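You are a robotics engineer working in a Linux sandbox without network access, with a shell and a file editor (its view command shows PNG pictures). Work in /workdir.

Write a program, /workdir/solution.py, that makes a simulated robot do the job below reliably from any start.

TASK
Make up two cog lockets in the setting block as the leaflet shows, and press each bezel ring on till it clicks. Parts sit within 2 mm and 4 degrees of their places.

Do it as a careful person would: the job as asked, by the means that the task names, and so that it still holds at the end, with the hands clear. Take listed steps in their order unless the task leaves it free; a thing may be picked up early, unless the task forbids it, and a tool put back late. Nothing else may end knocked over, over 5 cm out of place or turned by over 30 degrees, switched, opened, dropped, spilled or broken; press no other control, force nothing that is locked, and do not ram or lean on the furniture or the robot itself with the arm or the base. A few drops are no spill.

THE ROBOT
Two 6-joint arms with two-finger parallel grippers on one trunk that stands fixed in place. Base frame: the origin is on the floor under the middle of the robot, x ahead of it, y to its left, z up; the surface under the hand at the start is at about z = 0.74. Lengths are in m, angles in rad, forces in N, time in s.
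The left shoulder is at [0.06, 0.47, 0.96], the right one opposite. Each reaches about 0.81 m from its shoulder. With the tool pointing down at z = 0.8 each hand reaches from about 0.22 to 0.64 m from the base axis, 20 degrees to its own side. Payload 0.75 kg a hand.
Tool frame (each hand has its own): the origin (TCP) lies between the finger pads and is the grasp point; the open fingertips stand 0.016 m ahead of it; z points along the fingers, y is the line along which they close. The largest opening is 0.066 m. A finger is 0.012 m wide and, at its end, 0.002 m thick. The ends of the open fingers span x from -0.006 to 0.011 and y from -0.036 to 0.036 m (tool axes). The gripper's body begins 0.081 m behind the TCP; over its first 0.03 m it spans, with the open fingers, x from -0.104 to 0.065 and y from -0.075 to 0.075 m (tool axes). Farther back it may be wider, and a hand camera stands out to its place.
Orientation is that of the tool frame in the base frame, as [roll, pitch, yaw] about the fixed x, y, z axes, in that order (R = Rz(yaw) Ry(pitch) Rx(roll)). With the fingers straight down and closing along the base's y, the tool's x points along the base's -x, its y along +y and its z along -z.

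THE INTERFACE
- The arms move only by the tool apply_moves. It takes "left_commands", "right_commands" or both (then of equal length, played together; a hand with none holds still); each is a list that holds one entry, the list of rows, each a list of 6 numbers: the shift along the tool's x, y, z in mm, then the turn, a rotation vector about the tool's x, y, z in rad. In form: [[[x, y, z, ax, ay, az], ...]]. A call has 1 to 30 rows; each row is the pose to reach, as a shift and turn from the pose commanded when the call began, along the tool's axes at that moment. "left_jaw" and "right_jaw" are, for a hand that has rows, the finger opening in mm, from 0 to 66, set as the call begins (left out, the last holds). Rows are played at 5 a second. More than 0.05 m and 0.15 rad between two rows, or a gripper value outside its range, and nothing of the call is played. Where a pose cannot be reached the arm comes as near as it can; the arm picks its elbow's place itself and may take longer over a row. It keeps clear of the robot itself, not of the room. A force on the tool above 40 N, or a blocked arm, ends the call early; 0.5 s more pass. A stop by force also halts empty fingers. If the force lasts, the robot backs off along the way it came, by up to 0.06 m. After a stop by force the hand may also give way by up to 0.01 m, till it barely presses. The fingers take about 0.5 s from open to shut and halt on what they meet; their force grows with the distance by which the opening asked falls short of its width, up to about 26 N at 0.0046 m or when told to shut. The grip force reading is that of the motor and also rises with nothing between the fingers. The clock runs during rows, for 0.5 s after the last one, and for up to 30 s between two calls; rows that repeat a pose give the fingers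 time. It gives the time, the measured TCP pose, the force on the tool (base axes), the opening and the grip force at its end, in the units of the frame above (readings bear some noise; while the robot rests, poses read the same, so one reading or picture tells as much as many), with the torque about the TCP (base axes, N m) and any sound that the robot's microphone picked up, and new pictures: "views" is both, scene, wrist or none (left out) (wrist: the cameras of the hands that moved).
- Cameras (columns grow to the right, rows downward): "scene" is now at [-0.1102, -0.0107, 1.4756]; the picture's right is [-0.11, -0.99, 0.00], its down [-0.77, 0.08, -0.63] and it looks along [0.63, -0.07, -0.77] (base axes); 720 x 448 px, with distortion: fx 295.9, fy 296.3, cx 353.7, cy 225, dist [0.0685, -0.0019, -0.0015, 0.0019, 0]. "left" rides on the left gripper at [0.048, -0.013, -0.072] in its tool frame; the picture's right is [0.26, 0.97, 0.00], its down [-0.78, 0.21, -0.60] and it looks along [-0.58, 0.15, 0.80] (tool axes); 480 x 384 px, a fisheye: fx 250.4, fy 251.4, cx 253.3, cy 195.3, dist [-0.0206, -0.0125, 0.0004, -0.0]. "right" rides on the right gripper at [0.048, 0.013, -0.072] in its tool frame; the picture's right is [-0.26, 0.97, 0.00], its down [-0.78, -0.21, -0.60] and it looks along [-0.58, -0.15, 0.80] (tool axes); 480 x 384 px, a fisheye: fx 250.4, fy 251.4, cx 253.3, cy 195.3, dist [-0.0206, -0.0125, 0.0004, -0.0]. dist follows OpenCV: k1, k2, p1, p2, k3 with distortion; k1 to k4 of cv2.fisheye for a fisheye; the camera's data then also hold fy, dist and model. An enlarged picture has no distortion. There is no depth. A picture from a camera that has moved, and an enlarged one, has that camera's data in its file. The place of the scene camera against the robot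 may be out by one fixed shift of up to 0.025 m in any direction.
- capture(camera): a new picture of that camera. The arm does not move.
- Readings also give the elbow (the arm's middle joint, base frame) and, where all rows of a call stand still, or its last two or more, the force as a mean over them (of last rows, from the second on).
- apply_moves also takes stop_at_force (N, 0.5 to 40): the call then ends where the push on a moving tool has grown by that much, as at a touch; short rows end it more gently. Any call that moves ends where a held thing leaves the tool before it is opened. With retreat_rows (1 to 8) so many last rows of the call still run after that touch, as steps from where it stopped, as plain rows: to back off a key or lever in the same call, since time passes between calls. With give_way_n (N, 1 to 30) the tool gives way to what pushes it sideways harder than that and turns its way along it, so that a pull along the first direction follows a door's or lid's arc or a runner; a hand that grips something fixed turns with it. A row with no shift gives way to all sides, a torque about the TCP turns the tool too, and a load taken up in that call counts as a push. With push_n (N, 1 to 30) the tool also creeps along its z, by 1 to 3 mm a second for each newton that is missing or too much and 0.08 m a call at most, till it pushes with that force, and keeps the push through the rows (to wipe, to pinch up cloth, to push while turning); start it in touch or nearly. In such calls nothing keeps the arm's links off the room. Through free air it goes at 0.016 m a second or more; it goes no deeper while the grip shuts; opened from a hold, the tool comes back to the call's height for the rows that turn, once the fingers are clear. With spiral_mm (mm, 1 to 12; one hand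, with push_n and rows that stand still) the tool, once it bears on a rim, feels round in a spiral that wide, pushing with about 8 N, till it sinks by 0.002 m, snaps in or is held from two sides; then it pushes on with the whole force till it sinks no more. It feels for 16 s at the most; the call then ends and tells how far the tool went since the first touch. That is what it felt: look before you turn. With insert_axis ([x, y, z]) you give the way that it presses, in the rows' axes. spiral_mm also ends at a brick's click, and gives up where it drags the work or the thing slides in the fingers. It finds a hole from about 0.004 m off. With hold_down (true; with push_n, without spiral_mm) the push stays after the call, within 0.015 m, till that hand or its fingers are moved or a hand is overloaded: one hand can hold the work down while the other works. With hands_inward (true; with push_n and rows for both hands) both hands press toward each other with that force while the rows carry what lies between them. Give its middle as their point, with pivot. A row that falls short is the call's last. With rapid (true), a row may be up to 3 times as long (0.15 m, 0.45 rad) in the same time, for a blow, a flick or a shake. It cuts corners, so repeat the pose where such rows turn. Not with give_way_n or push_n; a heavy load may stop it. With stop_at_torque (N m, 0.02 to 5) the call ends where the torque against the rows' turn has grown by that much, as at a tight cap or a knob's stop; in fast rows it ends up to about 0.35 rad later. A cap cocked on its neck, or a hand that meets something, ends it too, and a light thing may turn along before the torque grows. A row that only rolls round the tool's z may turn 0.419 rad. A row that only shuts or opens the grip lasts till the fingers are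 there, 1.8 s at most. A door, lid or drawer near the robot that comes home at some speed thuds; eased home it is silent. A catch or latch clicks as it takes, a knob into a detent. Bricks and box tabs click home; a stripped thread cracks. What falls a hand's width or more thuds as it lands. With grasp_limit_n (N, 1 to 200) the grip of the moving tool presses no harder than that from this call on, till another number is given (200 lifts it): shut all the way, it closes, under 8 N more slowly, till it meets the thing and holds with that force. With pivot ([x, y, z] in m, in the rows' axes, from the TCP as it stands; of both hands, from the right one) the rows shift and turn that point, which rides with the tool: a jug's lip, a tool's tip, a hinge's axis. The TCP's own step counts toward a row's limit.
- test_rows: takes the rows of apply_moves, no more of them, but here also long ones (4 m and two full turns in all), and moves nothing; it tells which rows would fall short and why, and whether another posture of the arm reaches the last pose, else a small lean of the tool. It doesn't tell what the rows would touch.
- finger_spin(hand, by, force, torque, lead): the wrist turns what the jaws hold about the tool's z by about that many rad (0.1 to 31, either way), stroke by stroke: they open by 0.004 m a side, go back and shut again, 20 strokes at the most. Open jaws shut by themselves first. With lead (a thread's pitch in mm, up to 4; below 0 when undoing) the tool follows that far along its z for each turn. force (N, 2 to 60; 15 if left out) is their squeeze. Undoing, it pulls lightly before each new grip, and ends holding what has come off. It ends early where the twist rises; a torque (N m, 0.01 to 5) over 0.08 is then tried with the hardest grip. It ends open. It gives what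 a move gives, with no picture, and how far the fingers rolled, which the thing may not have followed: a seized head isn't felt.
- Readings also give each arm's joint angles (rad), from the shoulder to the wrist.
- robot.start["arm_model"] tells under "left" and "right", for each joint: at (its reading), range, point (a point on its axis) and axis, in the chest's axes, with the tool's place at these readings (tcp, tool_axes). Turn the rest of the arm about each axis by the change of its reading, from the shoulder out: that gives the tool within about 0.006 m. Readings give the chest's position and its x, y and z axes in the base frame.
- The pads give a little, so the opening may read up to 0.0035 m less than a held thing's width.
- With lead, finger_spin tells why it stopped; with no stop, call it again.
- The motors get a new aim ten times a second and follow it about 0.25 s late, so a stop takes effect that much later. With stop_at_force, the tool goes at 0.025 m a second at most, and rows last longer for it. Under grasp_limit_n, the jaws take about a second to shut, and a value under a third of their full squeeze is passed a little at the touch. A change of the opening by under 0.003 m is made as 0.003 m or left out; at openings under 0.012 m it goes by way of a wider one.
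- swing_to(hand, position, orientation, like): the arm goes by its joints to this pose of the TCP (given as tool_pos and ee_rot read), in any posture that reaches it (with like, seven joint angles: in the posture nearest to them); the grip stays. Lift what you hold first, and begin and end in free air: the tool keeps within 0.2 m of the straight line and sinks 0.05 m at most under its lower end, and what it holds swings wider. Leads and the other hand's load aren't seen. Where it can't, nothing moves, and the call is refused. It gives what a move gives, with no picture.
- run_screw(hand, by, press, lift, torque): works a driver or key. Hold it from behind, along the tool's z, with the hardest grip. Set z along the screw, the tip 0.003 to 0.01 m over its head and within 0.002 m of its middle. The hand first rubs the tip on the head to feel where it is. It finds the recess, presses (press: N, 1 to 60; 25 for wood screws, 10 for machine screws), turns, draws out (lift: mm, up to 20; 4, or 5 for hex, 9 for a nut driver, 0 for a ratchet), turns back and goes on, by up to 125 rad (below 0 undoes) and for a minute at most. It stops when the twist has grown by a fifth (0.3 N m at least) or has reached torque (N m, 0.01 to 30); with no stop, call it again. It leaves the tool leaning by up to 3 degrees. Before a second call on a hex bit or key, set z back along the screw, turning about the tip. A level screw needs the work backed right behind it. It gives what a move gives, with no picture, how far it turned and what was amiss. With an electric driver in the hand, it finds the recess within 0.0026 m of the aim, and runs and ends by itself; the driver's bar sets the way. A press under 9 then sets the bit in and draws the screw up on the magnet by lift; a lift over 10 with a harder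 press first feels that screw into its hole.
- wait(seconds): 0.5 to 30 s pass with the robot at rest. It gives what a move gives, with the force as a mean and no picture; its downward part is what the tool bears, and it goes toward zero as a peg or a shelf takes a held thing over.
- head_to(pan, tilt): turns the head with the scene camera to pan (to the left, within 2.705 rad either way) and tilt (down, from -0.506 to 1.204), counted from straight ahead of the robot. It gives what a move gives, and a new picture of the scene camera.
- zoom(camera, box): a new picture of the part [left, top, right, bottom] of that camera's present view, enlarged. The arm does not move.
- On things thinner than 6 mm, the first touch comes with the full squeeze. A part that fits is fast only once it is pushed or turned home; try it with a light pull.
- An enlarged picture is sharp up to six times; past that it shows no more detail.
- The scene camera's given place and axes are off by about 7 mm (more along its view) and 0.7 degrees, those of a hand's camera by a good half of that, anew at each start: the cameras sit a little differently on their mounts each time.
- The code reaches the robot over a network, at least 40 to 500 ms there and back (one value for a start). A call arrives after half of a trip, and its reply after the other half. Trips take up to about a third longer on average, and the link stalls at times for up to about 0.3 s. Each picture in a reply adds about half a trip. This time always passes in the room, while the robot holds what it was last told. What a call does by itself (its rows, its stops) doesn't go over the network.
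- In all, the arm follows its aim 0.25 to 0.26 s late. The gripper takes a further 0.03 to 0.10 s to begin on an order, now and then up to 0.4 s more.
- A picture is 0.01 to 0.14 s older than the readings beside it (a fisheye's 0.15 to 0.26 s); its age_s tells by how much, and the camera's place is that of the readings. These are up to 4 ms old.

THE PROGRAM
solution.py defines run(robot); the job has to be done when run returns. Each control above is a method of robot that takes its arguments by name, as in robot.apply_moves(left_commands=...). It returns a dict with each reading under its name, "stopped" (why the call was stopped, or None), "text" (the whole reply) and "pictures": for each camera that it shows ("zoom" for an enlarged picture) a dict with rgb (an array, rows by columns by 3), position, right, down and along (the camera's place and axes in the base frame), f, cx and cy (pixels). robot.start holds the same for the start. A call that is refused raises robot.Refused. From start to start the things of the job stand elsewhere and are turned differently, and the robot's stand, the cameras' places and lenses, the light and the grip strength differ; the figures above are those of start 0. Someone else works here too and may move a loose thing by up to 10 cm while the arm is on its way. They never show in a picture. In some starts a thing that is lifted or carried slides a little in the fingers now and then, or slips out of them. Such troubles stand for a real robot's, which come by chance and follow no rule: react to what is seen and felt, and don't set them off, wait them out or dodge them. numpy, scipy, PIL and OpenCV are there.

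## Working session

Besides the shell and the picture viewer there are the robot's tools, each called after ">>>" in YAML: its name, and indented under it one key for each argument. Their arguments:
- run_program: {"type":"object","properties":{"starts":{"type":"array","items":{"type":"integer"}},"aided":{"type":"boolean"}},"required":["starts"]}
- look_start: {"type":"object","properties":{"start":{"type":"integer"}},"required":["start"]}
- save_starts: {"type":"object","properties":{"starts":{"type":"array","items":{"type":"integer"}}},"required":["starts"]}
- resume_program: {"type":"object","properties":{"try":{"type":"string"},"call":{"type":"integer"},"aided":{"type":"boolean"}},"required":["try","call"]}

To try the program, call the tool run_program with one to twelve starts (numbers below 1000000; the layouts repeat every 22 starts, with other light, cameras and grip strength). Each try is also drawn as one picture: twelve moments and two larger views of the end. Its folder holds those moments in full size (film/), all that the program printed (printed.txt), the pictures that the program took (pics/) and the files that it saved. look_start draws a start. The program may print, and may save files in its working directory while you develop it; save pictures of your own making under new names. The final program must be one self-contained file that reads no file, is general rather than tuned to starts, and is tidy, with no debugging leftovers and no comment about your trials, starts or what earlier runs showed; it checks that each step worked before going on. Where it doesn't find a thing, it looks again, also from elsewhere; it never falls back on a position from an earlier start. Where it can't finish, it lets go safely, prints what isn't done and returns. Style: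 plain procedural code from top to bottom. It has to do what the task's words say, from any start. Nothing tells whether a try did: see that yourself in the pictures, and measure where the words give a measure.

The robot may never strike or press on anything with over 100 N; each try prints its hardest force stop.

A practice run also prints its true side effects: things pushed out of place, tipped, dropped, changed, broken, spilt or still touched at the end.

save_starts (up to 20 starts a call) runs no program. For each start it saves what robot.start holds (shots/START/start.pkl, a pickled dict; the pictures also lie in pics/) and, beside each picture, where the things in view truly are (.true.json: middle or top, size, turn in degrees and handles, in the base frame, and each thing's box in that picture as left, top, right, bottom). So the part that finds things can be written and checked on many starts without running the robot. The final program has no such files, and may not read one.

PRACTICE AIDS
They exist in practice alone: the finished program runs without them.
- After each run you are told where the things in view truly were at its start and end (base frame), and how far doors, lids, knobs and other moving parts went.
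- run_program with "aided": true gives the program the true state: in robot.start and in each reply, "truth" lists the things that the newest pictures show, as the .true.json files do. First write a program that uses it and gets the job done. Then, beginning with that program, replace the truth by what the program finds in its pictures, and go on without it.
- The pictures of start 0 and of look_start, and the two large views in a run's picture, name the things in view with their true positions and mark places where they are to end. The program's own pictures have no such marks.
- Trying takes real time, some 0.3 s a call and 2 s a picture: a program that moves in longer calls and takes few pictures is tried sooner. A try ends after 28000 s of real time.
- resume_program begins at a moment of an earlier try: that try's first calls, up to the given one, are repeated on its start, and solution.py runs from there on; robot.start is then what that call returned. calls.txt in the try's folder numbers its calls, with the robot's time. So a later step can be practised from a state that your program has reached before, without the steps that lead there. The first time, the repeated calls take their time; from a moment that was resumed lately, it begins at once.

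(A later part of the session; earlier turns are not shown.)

```bash
cd /workdir && ls && ls src dev && wc -l src/*.py && cat src/a_base.py src/b_vision.py
```

```text
dev
pics
runs
shots
solution.py
src
start0
dev:
after.py
aids.py
ba.py
ba2.py
ba3.py
build.sh
e1.py
e2.py
e3.py
e4.py
e5.py
e6.py
finds.py
fing.py
fing2.py
fing3.py
fing4.py
harness.py
insp.py
lib0.py
loose.py
mont.py
prof.py
prof2.py
seekv.py
src_023
src_024
src_029
src_031
t.py
t1.py
t10.py
t11.py
t12.py
t13.py
t14.py
t15.py
t16.py
t17.py
t18.py
t19.py
t2.py
t20.py
t21.py
t22.py
t23.py
t24.py
t25.py
t26.py
t27.py
t28.py
t29.py
t3.py
t30.py
t31.py
t32.py
t33.py
t34.py
t35.py
t36.py
t37.py
t38.py
t39.py
t4.py
t40.py
t41.py
t42.py
t43.py
t44.py
t45.py
t5.py
t50.py
t51.py
t52.py
t53.py
t54.py
t55.py
t56.py
t57.py
t58.py
t59.py
t6.py
t60.py
t61.py
t62.py
t63.py
t64.py
t65.py
t66.py
t67.py
t68.py
t69.py
t7.py
t8.py
t9.py
x1.py
x10.py
x11.py
x12.py
x2.py
x3.py
x4.py
x5.py
x6.py
x7.py
x8.py
x9.py
y1.py
y2.py
y3.py

src:
a_base.py
b_vision.py
bb_room.py
c_arm.py
d_look.py
z_run.py
  121 src/a_base.py
  283 src/b_vision.py
   59 src/bb_room.py
  180 src/c_arm.py
  173 src/d_look.py
  476 src/z_run.py
 1292 total
"""Makes up two cog lockets in the setting block with two arms and their hand cameras.

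The board frame has its origin on the table under the middle of the setting block, x away from
the robot, y to the left and z up. Lengths are in m and angles in rad.
"""
import cv2
import numpy as np
from scipy.ndimage import gaussian_filter1d, uniform_filter1d
from scipy.spatial.transform import Rotation

MM = 0.001
UP = np.array([0.0, 0.0, 1.0])
TABLE_HEIGHT = 0.74

# The tops of the job board and the setting block: near edge, far edge, half length and height.
BOARD = MM * np.array([-74.3, 144.4, 279.3, 9])
BLOCK = MM * np.array([-41.7, 41.7, 89.8, 29.3])
POCKET = MM * np.array([0, 45, 31])    # the middle of the left pocket's floor
POCKET_RADIUS, RING_RADIUS, RING_TOP = 26 * MM, 30.6 * MM, 4 * MM    # the white ring round a pocket

# The parts, in the leaflet's order. stand: where the left one's lowest edge lies at first; post: the
# radius of what it stands on; hollow: how far that reaches up into it; radius and edge: the size of
# its rim; grip: how far the fingers reach under it; seat: how high it ends over the pocket's floor;
# touch: where to press on it to slide it, along the way and up.
PARTS = {
    'case': dict(stand=(-15, 145, 19), post=15, hollow=0, radius=25.6, edge=7.4, grip=2, seat=0, touch=(0, 0, 4.7)),
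    'disc': dict(stand=(-15, 225, 21), post=11.8, hollow=0, radius=20, edge=1, grip=7, seat=4.7, touch=(-13, 0, 1)),
    'cog': dict(stand=(97, 65, 21), post=11.8, hollow=0, radius=19.5, edge=2, grip=6.5, seat=5.7, touch=(0, 0, 2)),
    'lens': dict(stand=(80, 145, 21), post=11.8, hollow=0, radius=19.9, edge=3, grip=6, seat=8.5, touch=(0, 0, 7)),
    'bezel': dict(stand=(80, 228, 21), post=23, hollow=4, radius=25.3, edge=5.5, grip=3, seat=7.4, touch=(22, 0, 5.5)),
}
PARTS = {kind: {key: MM * np.array(value) for key, value in part.items()} for kind, part in PARTS.items()}
PERIOD = {'case': 2 * np.pi, 'cog': np.pi / 3}    # the turn after which these look the same again
INSIDE = ('disc', 'cog', 'lens')
NECK_BORE, NECK_RADIUS, NECK_TOP = 20.5 * MM, 22.8 * MM, 11.5 * MM    # the case's neck
NECK_GRIP = 9.4 * MM    # the height at which the fingers take a case that is in its pocket
BAIL = np.array([29.3, 0, 7.4]) * MM
SIDES = {-1: 'right', 1: 'left'}

# The lowest corner of a leaning finger, and the other end of its tip (tool frame, y left out).
CORNER = np.array([-0.8 * MM, 0.0, 16 * MM])
TIP_END = np.array([8.7 * MM, 0.0, 16 * MM])
# Points all over a finger, with y counted from its inner face, and on the gripper's body.
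FINGER = MM * np.array([(x, y, 16 - up) for up in range(0, 60, 2) for y in np.linspace(0, 2.5 + 0.4 * up, 3)
                        for x in np.linspace(-0.8 - 0.39 * up, 8.7 + 0.22 * up, 4)])
BODY = MM * np.array([(x, y, -81) for x in (-104, -75) for y in range(-75, 76, 15)])

# What rises outward across an edge, as weights of the logarithms of red, green and blue.
TO_BLUE = np.array([-0.5, 0.0, 0.5])
TO_LIGHT = np.array([0.17, 0.17, 0.17])
TO_RED = np.array([1.0, -1.0, 0.0])
TO_BOARD = TO_BLUE - TO_LIGHT
OFF_COPPER = TO_BLUE - TO_RED - 0.5 * TO_LIGHT

JOINTS = [0, 1, 3, 4, 5, 6]
STIFFNESS = np.array([200, 200, 210, 30, 95, 10])    # of the joints, in N m for each rad
ZOOM_BOX = [135, 70, 375, 262]
CLEAR, CRUISE = 53 * MM, 74 * MM    # a height over all that is on the board, and the command that keeps it
LIFT = np.array([0, -0.034, -0.024, 0, 0, 0])    # takes up the friction of shoulder and elbow, so that no lift begins with a dip
POOR_GRIP = 2.6    # the cost of a plan above which a grip is not tried
DESCENT = MM * np.array([8, 5, 3, 2, 1.5, 1, 0.5, 0])    # the last rows of a descent, as heights


class Trouble(Exception):
    """A step that could not be done."""


# ---------------------------------------------------------------- poses

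def turn(vector):
    return cv2.Rodrigues(np.asarray(vector, float))[0]


def turn_vector(rotation):
    return Rotation.from_matrix(rotation).as_rotvec()


def pose(rotation, position):
    result = np.eye(4)
    result[:3, :3], result[:3, 3] = rotation, position
    return result


def shift(vector):
    return pose(np.eye(3), vector)


def inverse(frame):
    return pose(frame[:3, :3].T, -frame[:3, :3].T @ frame[:3, 3])


def apply(frame, points):
    return np.asarray(points) @ frame[:3, :3].T + frame[:3, 3]


def level(position, yaw):
    return pose(turn(yaw * UP), position)


def yaw_of(frame):
    return np.arctan2(frame[1, 0], frame[0, 0])


def tilt_of(frame):
    return np.arccos(min(1, frame[2, 2]))


def wrapped(angle, period):
    return (angle + period / 2) % period - period / 2


def grid(centre, reach, step):
    steps = np.arange(-reach, reach + step / 2, step)
    return centre + np.array([(x, y, 0) for x in steps for y in steps if np.hypot(x, y) <= reach])


def motion(twist, pivot):
    rotation = turn(twist[3:])
    return pose(rotation, pivot - rotation @ pivot + twist[:3])


# ---------------------------------------------------------------- pictures

def camera_pose(picture):
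    axes = np.column_stack([picture['right'], picture['down'], picture['along']])
    left, _, right = np.linalg.svd(axes)
    return pose(left @ right, picture['position'])


def project(picture, points):
    """Pixels of points given in the camera's frame."""
    x, y, z = np.moveaxis(points, -1, 0)
    if picture.get('model') == 'fisheye':
        radius = np.hypot(x, y) + 1e-12
        angle = np.arctan2(radius, z)
        scale = angle * np.polyval([*picture['dist'][::-1], 1], angle ** 2) / radius
        x, y = x * scale, y * scale
    else:
        x, y = x / np.maximum(z, 1e-3), y / np.maximum(z, 1e-3)
        if 'dist' in picture:
            k1, k2, p1, p2, k3 = picture['dist']
            r2 = x * x + y * y
            scale = np.polyval([k3, k2, k1, 1], r2)
            x, y = (x * scale + 2 * p1 * x * y + p2 * (r2 + 2 * x * x),
                    y * scale + 2 * p2 * x * y + p1 * (r2 + 2 * y * y))
    return np.stack([picture['f'] * x + picture['cx'], picture.get('fy', picture['f']) * y + picture['cy']], -1)


def sample(image, pixels):
    pixels = pixels.astype(np.float32)
    return cv2.remap(image.astype(np.float32), pixels[..., 0], pixels[..., 1], cv2.INTER_LINEAR)


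def tone(rgb, weights):
    return (np.log(rgb + 15.0) * weights).sum(-1)


def top_view(picture, camera, centre, half, step):
    """The picture as seen from above on the level of centre; rows run along x, columns along y."""
    x, y = (np.arange(-round(h / step), round(h / step) + 1) * step for h in half)
    places = np.stack(np.meshgrid(x, y, [0.0], indexing='ij'), -1)[:, :, 0] + centre
    return sample(picture['rgb'], project(picture, apply(inverse(camera), places))), places


# An outline is an array with a row for each edge point: its place, its direction (anticlockwise
# from above) and what rises outward across it.

def line(start, end, rise, count=40):
    start, end = np.array(start, float), np.array(end, float)
    along = (end - start) / np.linalg.norm(end - start)
    return np.column_stack([np.linspace(start, end, count + 2)[1:-1], np.tile([*along, *rise], (count, 1))])


def circle(centre, radius, rise, count=90):
    angle = np.arange(count) * 2 * np.pi / count
    out = np.column_stack([np.cos(angle), np.sin(angle), 0 * angle])
    return np.column_stack([centre + radius * out, np.cross(UP, out), np.tile(rise, (count, 1))])


def rectangle(size, rise):
    near, far, half, height = size
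    corners = np.array([(near, -half, height), (far, -half, height), (far, half, height), (near, half, height)])
    return np.vstack([line(a, b, rise, int(np.linalg.norm(b - a) / (2.5 * MM)))
                      for a, b in zip(corners, np.roll(corners, -1, 0))])


def far_side(outline, eye):
    """The part of a top face's outline whose wall is turned away from the eye."""
    return outline[((eye - outline[:, :3]) * np.cross(outline[:, 3:6], UP)).sum(1) < 0]


def moved(frame, outline):
    return np.column_stack([apply(frame, outline[:, :3]), outline[:, 3:6] @ frame[:3, :3].T, outline[:, 6:]])


def find_edges(picture, pixels, normals, rises, reach):
    """How far along its normal each edge lies in the picture, and whether it is there at all."""
    steps = np.arange(-reach - 3, reach + 3.1, 0.5)
    rgb = sample(picture['rgb'], pixels[:, None] + steps[:, None] * normals[:, None])
    blur = 2 * np.clip(reach / 7, 0.9, 3)
    profile = tone(rgb, rises[:, None])
    slope = gaussian_filter1d(profile, blur, axis=1, order=1) * blur
    score = slope
    if reach <= 4:
        score = np.linalg.norm(gaussian_filter1d(rgb, blur, axis=1, order=1), axis=2) * (slope > 0)
    best = (score * (1 - 0.4 * (steps / reach) ** 2))[:, 6:-6].argmax(1) + 6
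    rows = np.arange(len(best))
    before, peak, after = (score[rows, best + k] for k in (-1, 0, 1))
    fine = np.clip(0.5 * (before - after) / np.minimum(before - 2 * peak + after, -1e-9), -1, 1)
    return steps[best] + 0.5 * fine, (slope[rows, best] > 0.015) & (np.abs(steps[best]) < reach)


def fit_outlines(view, bodies, reaches):
    """The motions that lay outlines on a view's edges, and the share of each that then fits.

    A body is an outline, a pivot, and how far it is likely to shift and to turn about the pivot on
    each axis. Further bodies ride on the first.
    """
    picture, to_camera = view['picture'], inverse(view['camera'])
    height, width = view['hidden'].shape
    outlines, pivots, slack = zip(*bodies)
    owner = np.repeat(range(len(bodies)), [len(outline) for outline in outlines])
    twist = np.zeros(6 * len(bodies))

    def motions(twist):
        first, *others = map(motion, twist.reshape(-1, 6) * slack, pivots)
        return [first] + [first @ other for other in others]

    def placed(twist):
        return np.vstack([moved(to_camera @ change, outline) for change, outline in zip(motions(twist), outlines)])

    def misses(twist):
        return (project(picture, placed(twist)[seen, :3]) * normals).sum(1) - goals

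    for reach in reaches:
        now = placed(twist)
        pixels = project(picture, now[:, :3])
        seen = (now[:, 2] > 0.02) & (pixels > 6).all(1) & (pixels < [width - 7, height - 7]).all(1)
        seen[seen] = ~view['hidden'][pixels[seen, 1].astype(int), pixels[seen, 0].astype(int)]
        if seen.sum() < 20:
            return motions(0 * twist), [0.0] * len(bodies)
        now, pixels = now[seen], pixels[seen]
        along = project(picture, now[:, :3] + 1e-4 * now[:, 3:6]) - pixels
        normals = along[:, ::-1] * [-1, 1] / np.linalg.norm(along, axis=1)[:, None]
        offsets, found = find_edges(picture, pixels, normals, now[:, 6:], reach)
        goals, scale = (pixels * normals).sum(1) + offsets, max(0.4, reach / 5)
        slopes = np.column_stack([(misses(twist + 1e-3 * unit) + offsets) / 1e-3 for unit in np.eye(len(twist))])
        for _ in range(6):
            miss = misses(twist)
            weights = found / (1 + (miss / scale) ** 2) / (4 * scale) ** 2
            twist -= np.linalg.solve(slopes.T @ (slopes * weights[:, None]) + np.eye(len(twist)),
                                     slopes.T @ (weights * miss) + twist)
    fits = found & (np.abs(misses(twist)) < 1.2)
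    return motions(twist), [fits[owner[seen] == k].sum() / max(40, np.sum(owner[seen] == k)) for k in range(len(bodies))]


def finger_outline(opening):
    """The edges by which the fingertips stand out in the hand camera's picture (tool frame)."""
    edges = []
    for side in (1, -1):
        across = np.array([0, side * opening / 2, 0])
        corner, end = CORNER + across, TIP_END + across
        back = end + [0, side * 3.2 * MM, 0]
        for a, b in ((corner + 18 * MM * np.array([-0.36, side * 0.10, -1]), corner), (corner, end),
                     (back, back + 12 * MM * np.array([0.215, side * 0.40, -1]))):
            edges.append(line(*(a, b)[::-side], TO_LIGHT, 20))
    return np.vstack(edges)


def finger_mask(picture, mount, opening):
    """The pixels of a hand camera's picture that the fingers or the lens's rim may cover."""
    mask = np.zeros(picture['rgb'].shape[:2], np.uint8)
    hull = MM * np.array([(11, -1, 17), (-2, -1, 17), (11, 5, 17), (-2, 5, 17),
                          (-30, 3, -55), (22, 0, -55), (28, 36, -55), (-30, 45, -55)])
    for side in (1, -1):
        points = (hull + [0, opening / 2, 0]) * [1, side, 1]
        pixels = np.clip(project(picture, apply(inverse(mount), points)), -5000, 5000)
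        cv2.fillConvexPoly(mask, cv2.convexHull(pixels.astype(np.int32)), 1)
    if picture.get('model') == 'fisheye':
        rows, columns = np.indices(mask.shape)
        mask[np.hypot(columns - picture['cx'], rows - picture['cy']) > 0.98 * picture['f']] = 1
    return cv2.dilate(mask, np.ones((7, 7), np.uint8)) > 0


def stand_place(kind, side):
    return PARTS[kind]['stand'] * [1, side, 1]


def pocket_place(side):
    return POCKET * [1, side, 1]


def hole(centre, radius, rise, count=30):
    return circle(centre, radius, rise, count) * [1, 1, 1, -1, -1, -1, 1, 1, 1]


def ring_outline():
    """The outer edge of a pocket's white ring, about the middle of the pocket's floor."""
    return circle(RING_TOP * UP, RING_RADIUS, -TO_LIGHT, 120)


def block_outline():
    rings = [moved(shift(pocket_place(side)), ring_outline()) for side in (1, -1)]
    return np.vstack(rings + [rectangle(BLOCK, TO_BLUE + TO_LIGHT)])


def rim_outline(kind):
    """A part's rim as it stands out against the board or the block."""
    radius = PARTS[kind]['radius'] - MM * {'cog': 1.3, 'bezel': 0.6}.get(kind, 0)
    return circle(PARTS[kind]['edge'] * UP, radius, OFF_COPPER if kind == 'cog' else TO_BOARD, 60)


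def windows_outline():
    window = hole(MM * np.array([0, 10.2, 2]), 3.95 * MM, OFF_COPPER)
    return np.vstack([moved(level(0, np.radians(60 * k)), window) for k in range(6)])


def part_outline(kind):
    """The sharpest edges of a part from above, about the middle of its underside."""
    top, radius = PARTS[kind]['edge'] * UP, PARTS[kind]['radius']
    if kind == 'case':
        body, loop = circle(top, radius, TO_BOARD, 120), circle(BAIL, 5.3 * MM, TO_BOARD, 40)
        return np.vstack([body[6:-5], loop[loop[:, 0] > 27 * MM], hole(BAIL, 2.7 * MM, TO_BOARD)])
    if kind == 'cog':
        tooth = MM * np.array([(16.8, -2.1, 2), (19.5, -1.25, 2), (19.5, 1.25, 2), (16.8, 2.1, 2)])
        tooth = np.vstack([line(a, b, OFF_COPPER, 3) for a, b in zip(tooth, tooth[1:])])
        return np.vstack([moved(level(0, np.radians(20 * k - 3)), tooth) for k in range(18)] + [windows_outline()])
    return circle(top, 18.5 * MM, TO_BLUE - TO_RED, 120) if kind == 'bezel' else circle(top, radius, TO_BLUE, 120)


def board_outline(taken, eye):
    """All that stands out on the board, where taken names the parts that have left their stands."""
    edges = [rectangle(BOARD, -TO_BLUE)]
    for side in (1, -1):
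        for kind, part in PARTS.items():
            place = stand_place(kind, side)
            if (kind, side) in taken or kind == 'lens':
                edges.append(far_side(circle(place + part['hollow'] * UP, part['post'], TO_BLUE, 40), eye))
            elif kind != 'cog':
                edges.append(far_side(circle(place + part['edge'] * UP, part['radius'], TO_BLUE, 60), eye))
    return np.vstack(edges)


def edge_scores(view, outline, poses, blur=2):
    """How well an outline lies on a view's edges at each of these poses."""
    picture = view['picture']
    slopes = np.dstack(np.gradient(cv2.GaussianBlur(tone(picture['rgb'], outline[0, 6:]), (0, 0), 1.2))[::-1])
    slopes *= ~view['hidden'][..., None] / (np.linalg.norm(slopes, axis=2, keepdims=True) + 0.01)
    frames = inverse(view['camera']) @ poses
    pixels, ahead = (project(picture, points @ frames[:, :3, :3].transpose(0, 2, 1) + frames[:, None, :3, 3])
                     for points in (outline[:, :3], outline[:, :3] + 1e-4 * outline[:, 3:6]))
    normals = (ahead - pixels)[..., ::-1] * [-1, 1] / np.linalg.norm(ahead - pixels, axis=2, keepdims=True)
    return (sample(cv2.GaussianBlur(slopes, (0, 0), blur), pixels) * normals).sum(2).mean(1)


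def best_turn(view, outline, frame, period, step=0.02):
    """A pose turned about its own axis until an outline lies best on the edges, and how well."""
    poses = frame @ np.array([level(0, yaw) for yaw in np.arange(-period / 2, (period + step) / 2, step)])
    scores = edge_scores(view, outline, poses)
    return poses[scores.argmax()], scores.max()


def band_tones(view, centre, inner, outer, rise):
    """A tone all round a level band, with a row for each radius and a column for each 5 degrees."""
    points = np.array([circle(centre, radius * MM, rise, 72)[:, :3] for radius in np.linspace(inner, outer, 20)])
    return tone(sample(view['picture']['rgb'], project(view['picture'], apply(inverse(view['camera']), points))), rise)


def find_neck(view, near, reach=2.5 * MM):
    """The middle of a case's underside, by the dark line round its neck, and how clear that is."""
    step, top = 0.1 * MM, near + (NECK_TOP - 0.2 * MM) * UP
    half = [NECK_RADIUS + reach + 2 * MM] * 2
    rgb, places = top_view(view['picture'], view['camera'], top, half, step)
    clear, _ = top_view(dict(view['picture'], rgb=~view['hidden']), view['camera'], top, half, step)
    light = tone(rgb, TO_LIGHT)
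    dark = np.clip((cv2.GaussianBlur(light, (0, 0), 4) - cv2.GaussianBlur(light, (0, 0), 1.2)) / 0.015, -1, 1) * clear
    radii = np.hypot(*np.indices((481, 481)) - 240) * step
    rings = [np.exp(-((radii - NECK_RADIUS - more * MM) / (0.12 * MM)) ** 2) for more in (-0.2, 0, 0.2)]
    score = np.max([cv2.filter2D(dark, -1, ring / ring.sum()) for ring in rings], 0)
    score -= np.linalg.norm(places - top, axis=2) > reach
    return near + places.reshape(-1, 3)[score.argmax()] - top, score.max()


def find_board(picture):
    """The board frame in the base frame, roughly, from a picture of the head's camera."""
    step, middle = 4 * MM, np.array([0.5, 0, TABLE_HEIGHT + BOARD[3]])
    rgb, places = top_view(picture, camera_pose(picture), middle, (0.5, 0.9), step)
    navy = 1.0 * ((tone(rgb, TO_BLUE) > 0.1) & (rgb[..., 2] > 1.15 * rgb[..., 1]))
    wood = 1.0 * (tone(rgb, TO_BLUE) < -0.05)
    x, y = np.meshgrid(*[np.arange(-85, 86) * step] * 2, indexing='ij')
    best, frame = 0.32, None
    for yaw in np.radians(np.arange(-40, 41, 2)):
        ahead, aside = x * np.cos(yaw) + y * np.sin(yaw), y * np.cos(yaw) - x * np.sin(yaw)
        beyond = np.maximum(np.maximum(BOARD[0] - ahead, ahead - BOARD[1]), np.abs(aside) - BOARD[2])
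        inside, around = (part / part.sum() for part in (beyond < 0, (beyond > 0) & (beyond < 25 * MM)))
        score = cv2.filter2D(navy, -1, inside - around) * cv2.filter2D(wood, -1, around)
        if score.max() > best:
            best = score.max()
            frame = level(places.reshape(-1, 3)[score.argmax()] - BOARD[3] * UP, yaw)
    if frame is None:
        raise Trouble('the job board is not in view')
    return frame
```

```bash
cd /workdir && cat src/bb_room.py src/c_arm.py
```

```text
# ---------------------------------------------------------------- what stands on the board

def seat_place(job, side):
    return apply(job['block'], pocket_place(side))


def round_things(job):
    """The middle of the top and the radius of each known round thing; later ones lie over earlier ones."""
    for side in SIDES:
        seat = seat_place(job, side)
        yield from [(seat + RING_TOP * UP, RING_RADIUS), (seat, POCKET_RADIUS)]
        for kind, part in PARTS.items():
            yield stand_place(kind, side) + part['hollow'] * UP, part['post']
            if (kind, side) not in job['taken']:
                yield stand_place(kind, side) + part['edge'] * UP, part['radius']
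            if (kind, side) in job['done']:
                yield seat + (part['seat'] + part['edge']) * UP, part['radius']
                if kind == 'case':
                    yield from [(seat + NECK_TOP * UP, NECK_RADIUS), (seat + PARTS['disc']['seat'] * UP, NECK_BORE)]


def height_map(job):
    """The heights of all that is known, on a grid of 1 mm about the board's origin."""
    x, y = MM * (np.indices((1001, 1001)) - 500)
    heights = np.zeros(x.shape)
    for frame, (near, far, half, top) in ((job['board'], BOARD), (job['block'], BLOCK)):
        ahead, aside, _ = np.moveaxis(apply(inverse(frame), np.dstack([x, y, 0 * x])), -1, 0)
        heights[(ahead > near) & (ahead < far) & (np.abs(aside) < half)] = top
    for top, radius in round_things(job):
        heights[np.hypot(x - top[0], y - top[1]) < radius] = top[2]
    return heights


def height_at(heights, points):
    cells = np.clip(np.round(points / MM).astype(int) + 500, 0, 1000)
    return heights[cells[..., 0], cells[..., 1]]


def widened(heights, margin):
    size = 2 * round(margin / MM) + 1
    return cv2.dilate(heights, cv2.getStructuringElement(cv2.MORPH_ELLIPSE, (size, size)))


def resting_poses(heights, kind, places):
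    """For each place, the lowest pose of a part with its middle over it, level or leaning."""
    part = PARTS[kind]
    underside = np.vstack([circle(part['hollow'] * (share < 0.9) * UP, share * part['radius'], UP, 24)[:, :3]
                           for share in (0.55, 0.8, 0.98)])
    leans = [lean for tilt in np.arange(0.09, 0.85, 0.09) for lean in circle(0, tilt, UP, 16)[:, :3]]
    poses = np.tile(shift(UP), (len(places), 1, 1))
    poses[:, :2, 3] = places[:, :2]
    for rotation in map(turn, [np.zeros(3)] + leans):
        points = underside @ rotation.T
        height = (height_at(heights, places[:, None] + points) - points[:, 2]).max(1)
        lower = height < poses[:, 2, 3] - 0.02 * MM
        poses[lower, :3, :3], poses[lower, 2, 3] = rotation, height[lower]
    return poses


# ---------------------------------------------------------------- arms
# A hand's frame lies midway between the lowest corners of its leaning fingers; it is level, with
# x the way the fingers lean and y the line along which they close.

def tool_in_hand(lean):
    rotation = turn([0, -lean, 0]) @ np.diag([1.0, -1.0, -1.0])
    return pose(rotation, -rotation @ CORNER)


def read_tool(reply, name):
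    return pose(Rotation.from_euler('xyz', reply[name + '_ee_rot']).as_matrix(), reply[name + '_tool_pos'])


def forward(arm, angles):
    """The tool's pose at these joint angles, and its Jacobian."""
    frame, axes, points = arm['chest'], [], []
    for axis, point, change in zip(arm['axes'], arm['points'], angles - arm['zero']):
        axes.append(frame[:3, :3] @ axis)
        points.append(apply(frame, point))
        frame = frame @ motion(np.r_[0, 0, 0, axis * change], point)
    frame = frame @ arm['tool']
    return frame, np.hstack([np.cross(axes, frame[:3, 3] - points), axes]).T


def joint_angles(arm, tool, angles):
    """The joint angles, near those given, that put the tool at this pose."""
    for _ in range(100):
        frame, jacobian = forward(arm, angles)
        error = np.r_[tool[:3, 3] - frame[:3, 3], turn_vector(tool[:3, :3] @ frame[:3, :3].T)]
        if np.abs(error).max() < 1e-6:
            return angles
        step = np.linalg.solve(jacobian.T @ jacobian + 1e-7 * np.eye(6), jacobian.T @ error)
        angles = angles + step * min(1, 0.3 / np.abs(step).max())
    raise Trouble(f"the {arm['name']} arm cannot reach its goal")


def read_angles(arm, reply):
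    name = arm['name']
    return joint_angles(arm, read_tool(reply, name), np.array(reply[name + '_joint angles'])[JOINTS])


def make_arm(robot, name):
    start = robot.start
    model = start['arm_model'][name]
    axes = np.array(model['axis'])[JOINTS]
    left, _, right = np.linalg.svd(np.array(model['tool_axes']).T)
    arm = dict(robot=robot, name=name, side=1 if name == 'left' else -1, reply=start,
               chest=pose(np.array(start['chest axes']).T, start['chest position']),
               axes=axes / np.linalg.norm(axes, axis=1)[:, None], points=np.array(model['point'])[JOINTS],
               zero=np.array(model['at'])[JOINTS], tool=pose(left @ right, model['tcp']),
               fingers=np.eye(4), lag=np.zeros(6), lean=0.45, load=None, parked=False)
    arm['board'] = arm['to_board'] = shift(-TABLE_HEIGHT * UP)
    arm['shoulder'] = apply(arm['chest'], arm['points'][1])
    arm['command'] = read_angles(arm, start)
    arm['mount'] = inverse(read_tool(start, name)) @ camera_pose(start['pictures'][name])
    return arm


def opening(arm):
    return arm['reply'][arm['name'] + '_grip_width']


def hand_in_tool(arm):
    return arm['fingers'] @ inverse(tool_in_hand(arm['lean']))


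def hand_now(arm):
    return arm['to_board'] @ read_tool(arm['reply'], arm['name']) @ hand_in_tool(arm)


def camera_now(arm):
    return arm['to_board'] @ read_tool(arm['reply'], arm['name']) @ arm['mount']


def bearing(arm, place):
    """The direction from the arm's shoulder to a place on the board, and the distance."""
    x, y, _ = place - apply(arm['board'], arm['shoulder'])
    return np.arctan2(y, x), np.hypot(x, y)


def angles_for(arm, hand):
    """The joint angles for a hand's pose on the board, with the camera on the far side."""
    tool = inverse(arm['to_board']) @ hand @ inverse(hand_in_tool(arm))
    x, y, _ = tool[:3, 3] - arm['shoulder']
    angles = joint_angles(arm, tool, np.array([-arm['side'] * np.arctan2(y, x), 0.9, 1.2, 0, 0.9, -2.8]))
    return angles + [0, 0, 0, 0, 0, 2 * np.pi * (angles[5] < -3.5)]


def play(arm, path, jaw=None, **options):
    """Commands the arm through these joint angles, a row for each."""
    name = arm['name']
    if jaw is not None:
        options[name + '_jaw'] = float(np.clip(jaw / MM, 0, 66))
    for first in range(0, len(path), 24):
        piece, origin = path[first:first + 24], inverse(forward(arm, arm['command'])[0])
        steps = [origin @ forward(arm, angles)[0] for angles in piece]
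        rows = [np.r_[step[:3, 3] / MM, turn_vector(step[:3, :3])].tolist() for step in steps]
        try:
            arm['reply'] = arm['robot'].apply_moves(**{name + '_commands': [rows]}, **options)
        except arm['robot'].Refused as refusal:
            raise Trouble(f'a move of the {name} arm was refused: {refusal}')
        arm['command'] = piece[-1]
        if arm['reply']['stopped'] or 'out of reach' in arm['reply']['text']:
            arm['command'] = read_angles(arm, arm['reply'])
            return False
    return True


def ramp(arm, start, end, step=25 * MM):
    """Joint angles from start to end in rows short enough."""
    a, b = forward(arm, start)[0], forward(arm, end)[0]
    count = int(np.ceil(max(1, np.linalg.norm(a[:3, 3] - b[:3, 3]) / step, np.abs(end - start).sum() / 0.14)))
    return list(np.linspace(start, end, count + 1)[1:])


def go(arm, path, jaw=None):
    """Moves the arm from where it is through these joint angles, which must not end in a stop."""
    if not play(arm, ramp(arm, arm['command'], path[0]) + path[1:], jaw):
        raise Trouble(f"the {arm['name']} arm was stopped: {arm['reply']['stopped'] or 'out of reach'}")


def travel(arm, hand, jaw=None):
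    """Moves the hand to a pose; friction may leave it some 0.02 m higher or lower."""
    go(arm, [angles_for(arm, hand) + arm['lag']], jaw)


def upward(arm, angles):
    """How the joints turn for each metre that the hand rises."""
    return np.linalg.solve(hand_jacobian(arm, angles), [0, 0, 1, 0, 0, 0])


def rise(arm, height=CLEAR):
    """Lifts the hand until it reads as at least this high over the table."""
    for lead, more in ((1, -8 * MM), (0, 4 * MM), (0, 4 * MM), (0, 4 * MM)):
        short, start = height - hand_now(arm)[2, 3], arm['command'] + lead * LIFT
        if short > 0:
            go(arm, [start] + ramp(arm, start, start + max(0, short + more) * upward(arm, start)))


def descend(arm, hand):
    """Lifts the hand a little and lowers it onto a pose, so that the joints lag alike each time."""
    low = angles_for(arm, hand) + arm['lag']
    up = upward(arm, low - arm['lag'])
    go(arm, [low + LIFT, low + LIFT + 7 * MM * up] + [low + height * up for height in DESCENT])
    return hand[:3, 3] - hand_now(arm)[:3, 3]


def hand_jacobian(arm, angles):
    tool, jacobian = forward(arm, angles)
    lever = tool[:3, :3] @ hand_in_tool(arm)[:3, 3]
    axes = arm['to_board'][:3, :3]
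    return np.vstack([axes @ (jacobian[:3] + np.cross(jacobian[3:].T, lever).T), axes @ jacobian[3:]])


def settle(arm, hand, across, along, give=4 * MM):
    """Descends onto a pose again and again, learning the joints' lag, until the hand reads as there.

    It ends early where the hand stays too high though told to go lower by give: it rests on something.
    The waist sticks when it is to turn very little, so the other joints make up for it.
    """
    goal, before = angles_for(arm, hand), arm['lag']
    jacobian = hand_jacobian(arm, goal) * np.array([1, 1, 1, 0.02, 0.02, 0.02])[:, None]
    for _ in range(25):
        miss = descend(arm, hand)
        note('   settle', arm, -miss / MM, arm['lag'] * 1000)
        if miss[2] < -along and jacobian[2] @ (before - arm['lag']) > give:
            arm['lag'] = before
            note('BLOCKED', arm, -miss / MM)
            return
        change = np.linalg.lstsq(jacobian[:, 1:], jacobian @ (goal - read_angles(arm, arm['reply'])), rcond=None)[0]
        arm['lag'] = arm['lag'] + np.r_[0, change] * (0.9 if np.linalg.norm(miss) > 3 * MM else 0.35)
        if np.hypot(*miss[:2]) < across and abs(miss[2]) < along:
            return


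def set_jaw(arm, jaw, rows=2, ease=0.0, **options):
    """Moves the fingers; ease takes that much of the downward pull off the shoulder and elbow."""
    play(arm, [arm['command'] + ease * upward(arm, arm['command']) * [0, 1, 1, 0, 0, 0]] * rows, jaw, **options)
```

```bash
cd /workdir && cat src/d_look.py
```

```text
# ---------------------------------------------------------------- looking

def take_view(arm, picture):
    """A hand camera's picture with the camera's and the hand's pose and the pixels that are hidden."""
    hidden = finger_mask(picture, inverse(arm['fingers']) @ arm['mount'], opening(arm))
    return dict(picture=picture, camera=camera_now(arm), hand=hand_now(arm), hidden=hidden)


def close_up(arm):
    """An enlarged view of what lies between the fingers."""
    view = take_view(arm, arm['robot'].zoom(camera=arm['name'], box=ZOOM_BOX)['pictures']['zoom'])
    note('close_up', arm, view=view)
    return view


def covered(view, points):
    """The same view with the pixels of a convex thing hidden as well."""
    pixels = project(view['picture'], apply(inverse(view['camera']), points)).clip(-5000, 5000)
    return dict(view, hidden=cv2.fillConvexPoly(np.uint8(view['hidden']), cv2.convexHull(pixels.astype(np.int32)), 1) > 0)


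def behind(view, load):
    """The same view with the pixels of a held part hidden as well."""
    part = PARTS[load['kind']]
    return covered(view, apply(view['hand'] @ load['held'], circle(part['edge'] * UP, part['radius'] + 0.8 * MM, UP)[:, :3]))


def locate(view, outline, guess, depth=2 * MM, reaches=(10, 6, 4, 3)):
    """The pose of a thing that lies near a guess, and the share of its outline that fits."""
    tip = min(0.08, tilt_of(guess))
    slack = [3 * MM, 3 * MM, depth + tip * 20 * MM, tip, tip, 0.05]
    (change,), (share,) = fit_outlines(view, [(moved(guess, outline), guess[:3, 3], slack)], reaches)
    note('  locate', None, round(share, 2), (change @ guess)[:3, 3] / MM, round(np.degrees(yaw_of(change @ guess)), 1), round(np.degrees(tilt_of(change @ guess))), outline=moved(change @ guess, outline))
    return change @ guess, share


def fit_board(view, job, offset):
    """How far off a view's camera is, how the block stands, and the shares of both that fit."""
    eye = apply(offset, view['camera'][:3, 3])
    board = board_outline(job['taken'], eye), apply(offset @ view['camera'], [0, 0, 0.11]), [0.01] * 3 + [0.05] * 3
    block = far_side(moved(job['block'], block_outline()), eye), job['block'][:3, 3], [6 * MM, 6 * MM, 0, 0, 0, 0.05]
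    changes, shares = fit_outlines(dict(view, camera=offset @ view['camera']), [board, block], (30, 30, 20, 12, 6, 4, 3))
    return shares, inverse(changes[0]) @ offset, inverse(changes[0]) @ changes[1] @ job['block']


def look(arm, job, spread=0.0):
    """Finds from a wide view where the hand truly is over the board, and where the block stands."""
    view = take_view(arm, arm['robot'].capture(camera=arm['name'])['pictures'][arm['name']])
    if arm['load']:
        view = behind(view, arm['load'])
    for reach in (spread, spread + 0.04):
        fits = [fit_board(view, job, shift(offset)) for offset in grid(np.zeros(3), reach, 0.02)]
        shares, error, block = max(fits, key=lambda fit: fit[0])
        if shares[0] > 0.7:
            break
    note('look', arm, np.array(shares), (error @ view['hand'] - view['hand'])[:3, 3] / MM, np.degrees(turn_vector(error[:3, :3])), 'block', block[:2, 3] / MM, round(np.degrees(yaw_of(block)), 1), view=dict(view), error=error, taken=set(job['taken']), block=job['block'])
    if shares[0] < (0.75 if spread else 0.5):
        raise Trouble('the board was not recognised')
    arm['to_board'] = error @ arm['to_board']
    if shares[1] > 0.7:
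        job['block'] = block
    return {**view, 'camera': camera_now(arm), 'hand': hand_now(arm), 'block seen': shares[1] > 0.7}


def find_fingers(arm):
    """Measures where the fingers are against the hand's camera, over the bare table."""
    arm['lean'] = 0.15
    for aside, height in ((0.26, 0.12), (0.18, 0.12), (0.26, 0.16), (0.32, 0.14)):
        place = np.array([-0.135, arm['side'] * aside, height])
        hand = level(place, bearing(arm, place)[0] + arm['side'] * 0.25)
        travel(arm, shift(0.08 * UP) @ hand, jaw=45 * MM)
        travel(arm, hand)
        picture = arm['robot'].zoom(camera=arm['name'], box=ZOOM_BOX)['pictures']['zoom']
        view = dict(picture=picture, camera=arm['mount'], hidden=np.zeros(picture['rgb'].shape[:2], bool))
        fingers = finger_outline(opening(arm)), CORNER, [6 * MM] * 3 + [0.01] * 3
        (change,), (share,) = fit_outlines(view, [fingers], (45, 45, 30, 20, 10, 6, 4, 3))
        note('fingers', arm, share, (apply(change, CORNER) - CORNER) / MM)
        if share > 0.8:
            arm['fingers'] = change
            return
    raise Trouble(f"the {arm['name']} fingers were not recognised")


def find_pocket(view, job, side):
    """The pose of the middle of a pocket's floor."""
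    eye = apply(inverse(job['block']), view['camera'][:3, 3])
    edges = moved(shift(-pocket_place(side)), far_side(rectangle(BLOCK, TO_BLUE + TO_LIGHT), eye))
    guess = job['block'] @ shift(pocket_place(side))
    pocket, share = locate(view, np.vstack([ring_outline(), edges]), guess, reaches=(14, 8, 6, 4, 3))
    if share < 0.4:
        raise Trouble('the pocket was not recognised')
    return pocket


def find_part(view, job, kind, near, reach):
    """How a part lies within reach of a place, or None."""
    rim, outline, places = rim_outline(kind), part_outline(kind), grid(near, reach, 1 * MM)
    if kind in INSIDE:
        places = places[np.min([np.hypot(*(places - seat_place(job, side))[:, :2].T) for side in SIDES], 0) > 4 * MM]
    poses = resting_poses(height_map(job), kind, places)
    likely = poses[np.argsort(-edge_scores(view, rim, poses))[:12]]
    rough, share = locate(view, rim, likely[0], depth=1 * MM)
    nearest = poses[np.linalg.norm(poses[:, :3, 3] - near, axis=1).argmin()]
    guesses = [best_turn(view, outline, guess, PERIOD.get(kind, 0))[0] for guess in (nearest, rough, *likely[::3])]
    fine, fits = max((locate(view, outline, guess, depth=1 * MM) for guess in guesses), key=lambda fit: round(fit[1], 1))
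    note('find_part', None, kind, round(share, 2), round(fits, 2), fine[:3, 3] / MM, round(np.degrees(tilt_of(fine))), near=near, reach=reach, job=dict(job, taken=set(job['taken']), done=set(job['done'])))
    return fine if fits > 0.67 else rough if share > 0.6 else None


def find_offset(view, job, kind, seat):
    """How far off its seat a part lies that has caught on the neck, and how clear its rim is there."""
    rim, places = rim_outline(kind), grid(seat, 21 * MM, 1 * MM)
    rim[:, 6:] = {'disc': TO_BLUE, 'cog': OFF_COPPER, 'lens': -TO_BLUE}[kind]
    poses = resting_poses(height_map(job), kind, places[np.linalg.norm(places - seat, axis=1) > 1.5 * MM])
    scores = edge_scores(view, rim, poses, 1.5)
    return (poses[scores.argmax(), :3, 3] - seat)[:2], scores.max()


def inspect(view, job, kind, side):
    """How far a part lies off its seat, in x and y: zero where it is in, None where it is not there."""
    pocket = find_pocket(view, job, side)[:3, 3]
    neck, clear = find_neck(view, pocket)
    play_room = np.linalg.norm(neck - pocket)
    if clear > 0.5 and play_room < 1 * MM and kind != 'bezel':
        job['necks'][side] = neck - pocket
    seat = pocket + job['necks'][side]
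    note('inspect', None, kind, side, round(clear, 2), (neck - pocket) / MM, truth(None, kind, side), seat=seat, pocket=pocket, truth=true_pose(kind, side), job=dict(job, taken=set(job['taken']), done=set(job['done'])))

    def against_ring(height, inner, outer, rise):
        white = np.median(band_tones(view, pocket + RING_TOP * UP, 28, 30, rise))
        return band_tones(view, seat + height * UP, inner, outer, rise) - white

    blue, red, light = (np.median(against_ring(7 * MM, 2, 15, rise)) for rise in (TO_BLUE, TO_RED, TO_LIGHT))
    note('  tones', None, round(blue, 2), round(red, 2), round(light, 2))
    if not {'case': light > -0.62, 'disc': blue < -0.35, 'cog': red > 0.36, 'lens': blue > -0.6, 'bezel': clear < 0.4}[kind]:
        return None
    if kind == 'case':
        if clear > 0.4 and play_room < 1.4 * MM:
            return np.zeros(2)
        neck, clear = find_neck(view, pocket + 2 * MM * UP, 30 * MM)
        note('  offset', None, (neck - pocket) / MM, round(clear, 2))
        offset = (neck - pocket)[:2]
        return offset if clear > 0.25 and np.hypot(*offset) < 7 * MM else None
    if kind == 'bezel':
        found, share = locate(view, part_outline(kind), level(seat + 9.5 * MM * UP, 0))
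        return np.zeros(2) if share > 0.5 and np.hypot(*(found[:3, 3] - seat)[:2]) < 2.6 * MM else None
    offset, score = find_offset(view, job, kind, seat)
    if kind == 'lens':
        band, limit = against_ring(7.7 * MM, 18, 22, TO_BLUE), blue - 0.13
    else:
        band, limit = against_ring(NECK_TOP, 21, 22.3, TO_BLUE), -0.45
    margin = uniform_filter1d(band.mean(0), 8, mode='wrap').min() - limit
    note('  offset', None, offset / MM, round(score, 2), round(margin, 2))
    return offset * (margin < 0 or kind == 'lens' and score > 0.22)


def find_turns(view, job, side):
    """How far the case, and the cog if it is in, are turned against the block."""
    seat = find_pocket(view, job, side) @ shift(job['necks'][side])
    centre = seat
    if ('bezel', side) in job['done']:
        found, share = locate(view, part_outline('bezel'), seat @ shift(8 * MM * UP), depth=4 * MM)
        centre = level(found[:3, 3] * [1, 1, 0] + seat[:3, 3] * UP, yaw_of(seat)) if share > 0.6 else seat
    bail, score = best_turn(view, hole(BAIL, 2.7 * MM, -TO_LIGHT), centre, PERIOD['case'], 0.004)
    if score < 0.3:
        raise Trouble("the case's bail was not recognised")
    turns = [yaw_of(inverse(seat) @ bail)]
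    if ('cog', side) in job['done']:
        guess, _ = best_turn(view, windows_outline(), centre @ shift(PARTS['cog']['seat'] * UP), PERIOD['cog'])
        cog, share = locate(view, windows_outline(), guess, depth=4 * MM)
        turns += [yaw_of(inverse(seat) @ cog)] * int(share > 0.6)
    note('turns', None, side, round(score, 2), np.degrees(turns), truth(None, 'case', side), truth(None, 'cog', side))
    return np.array(turns)
```

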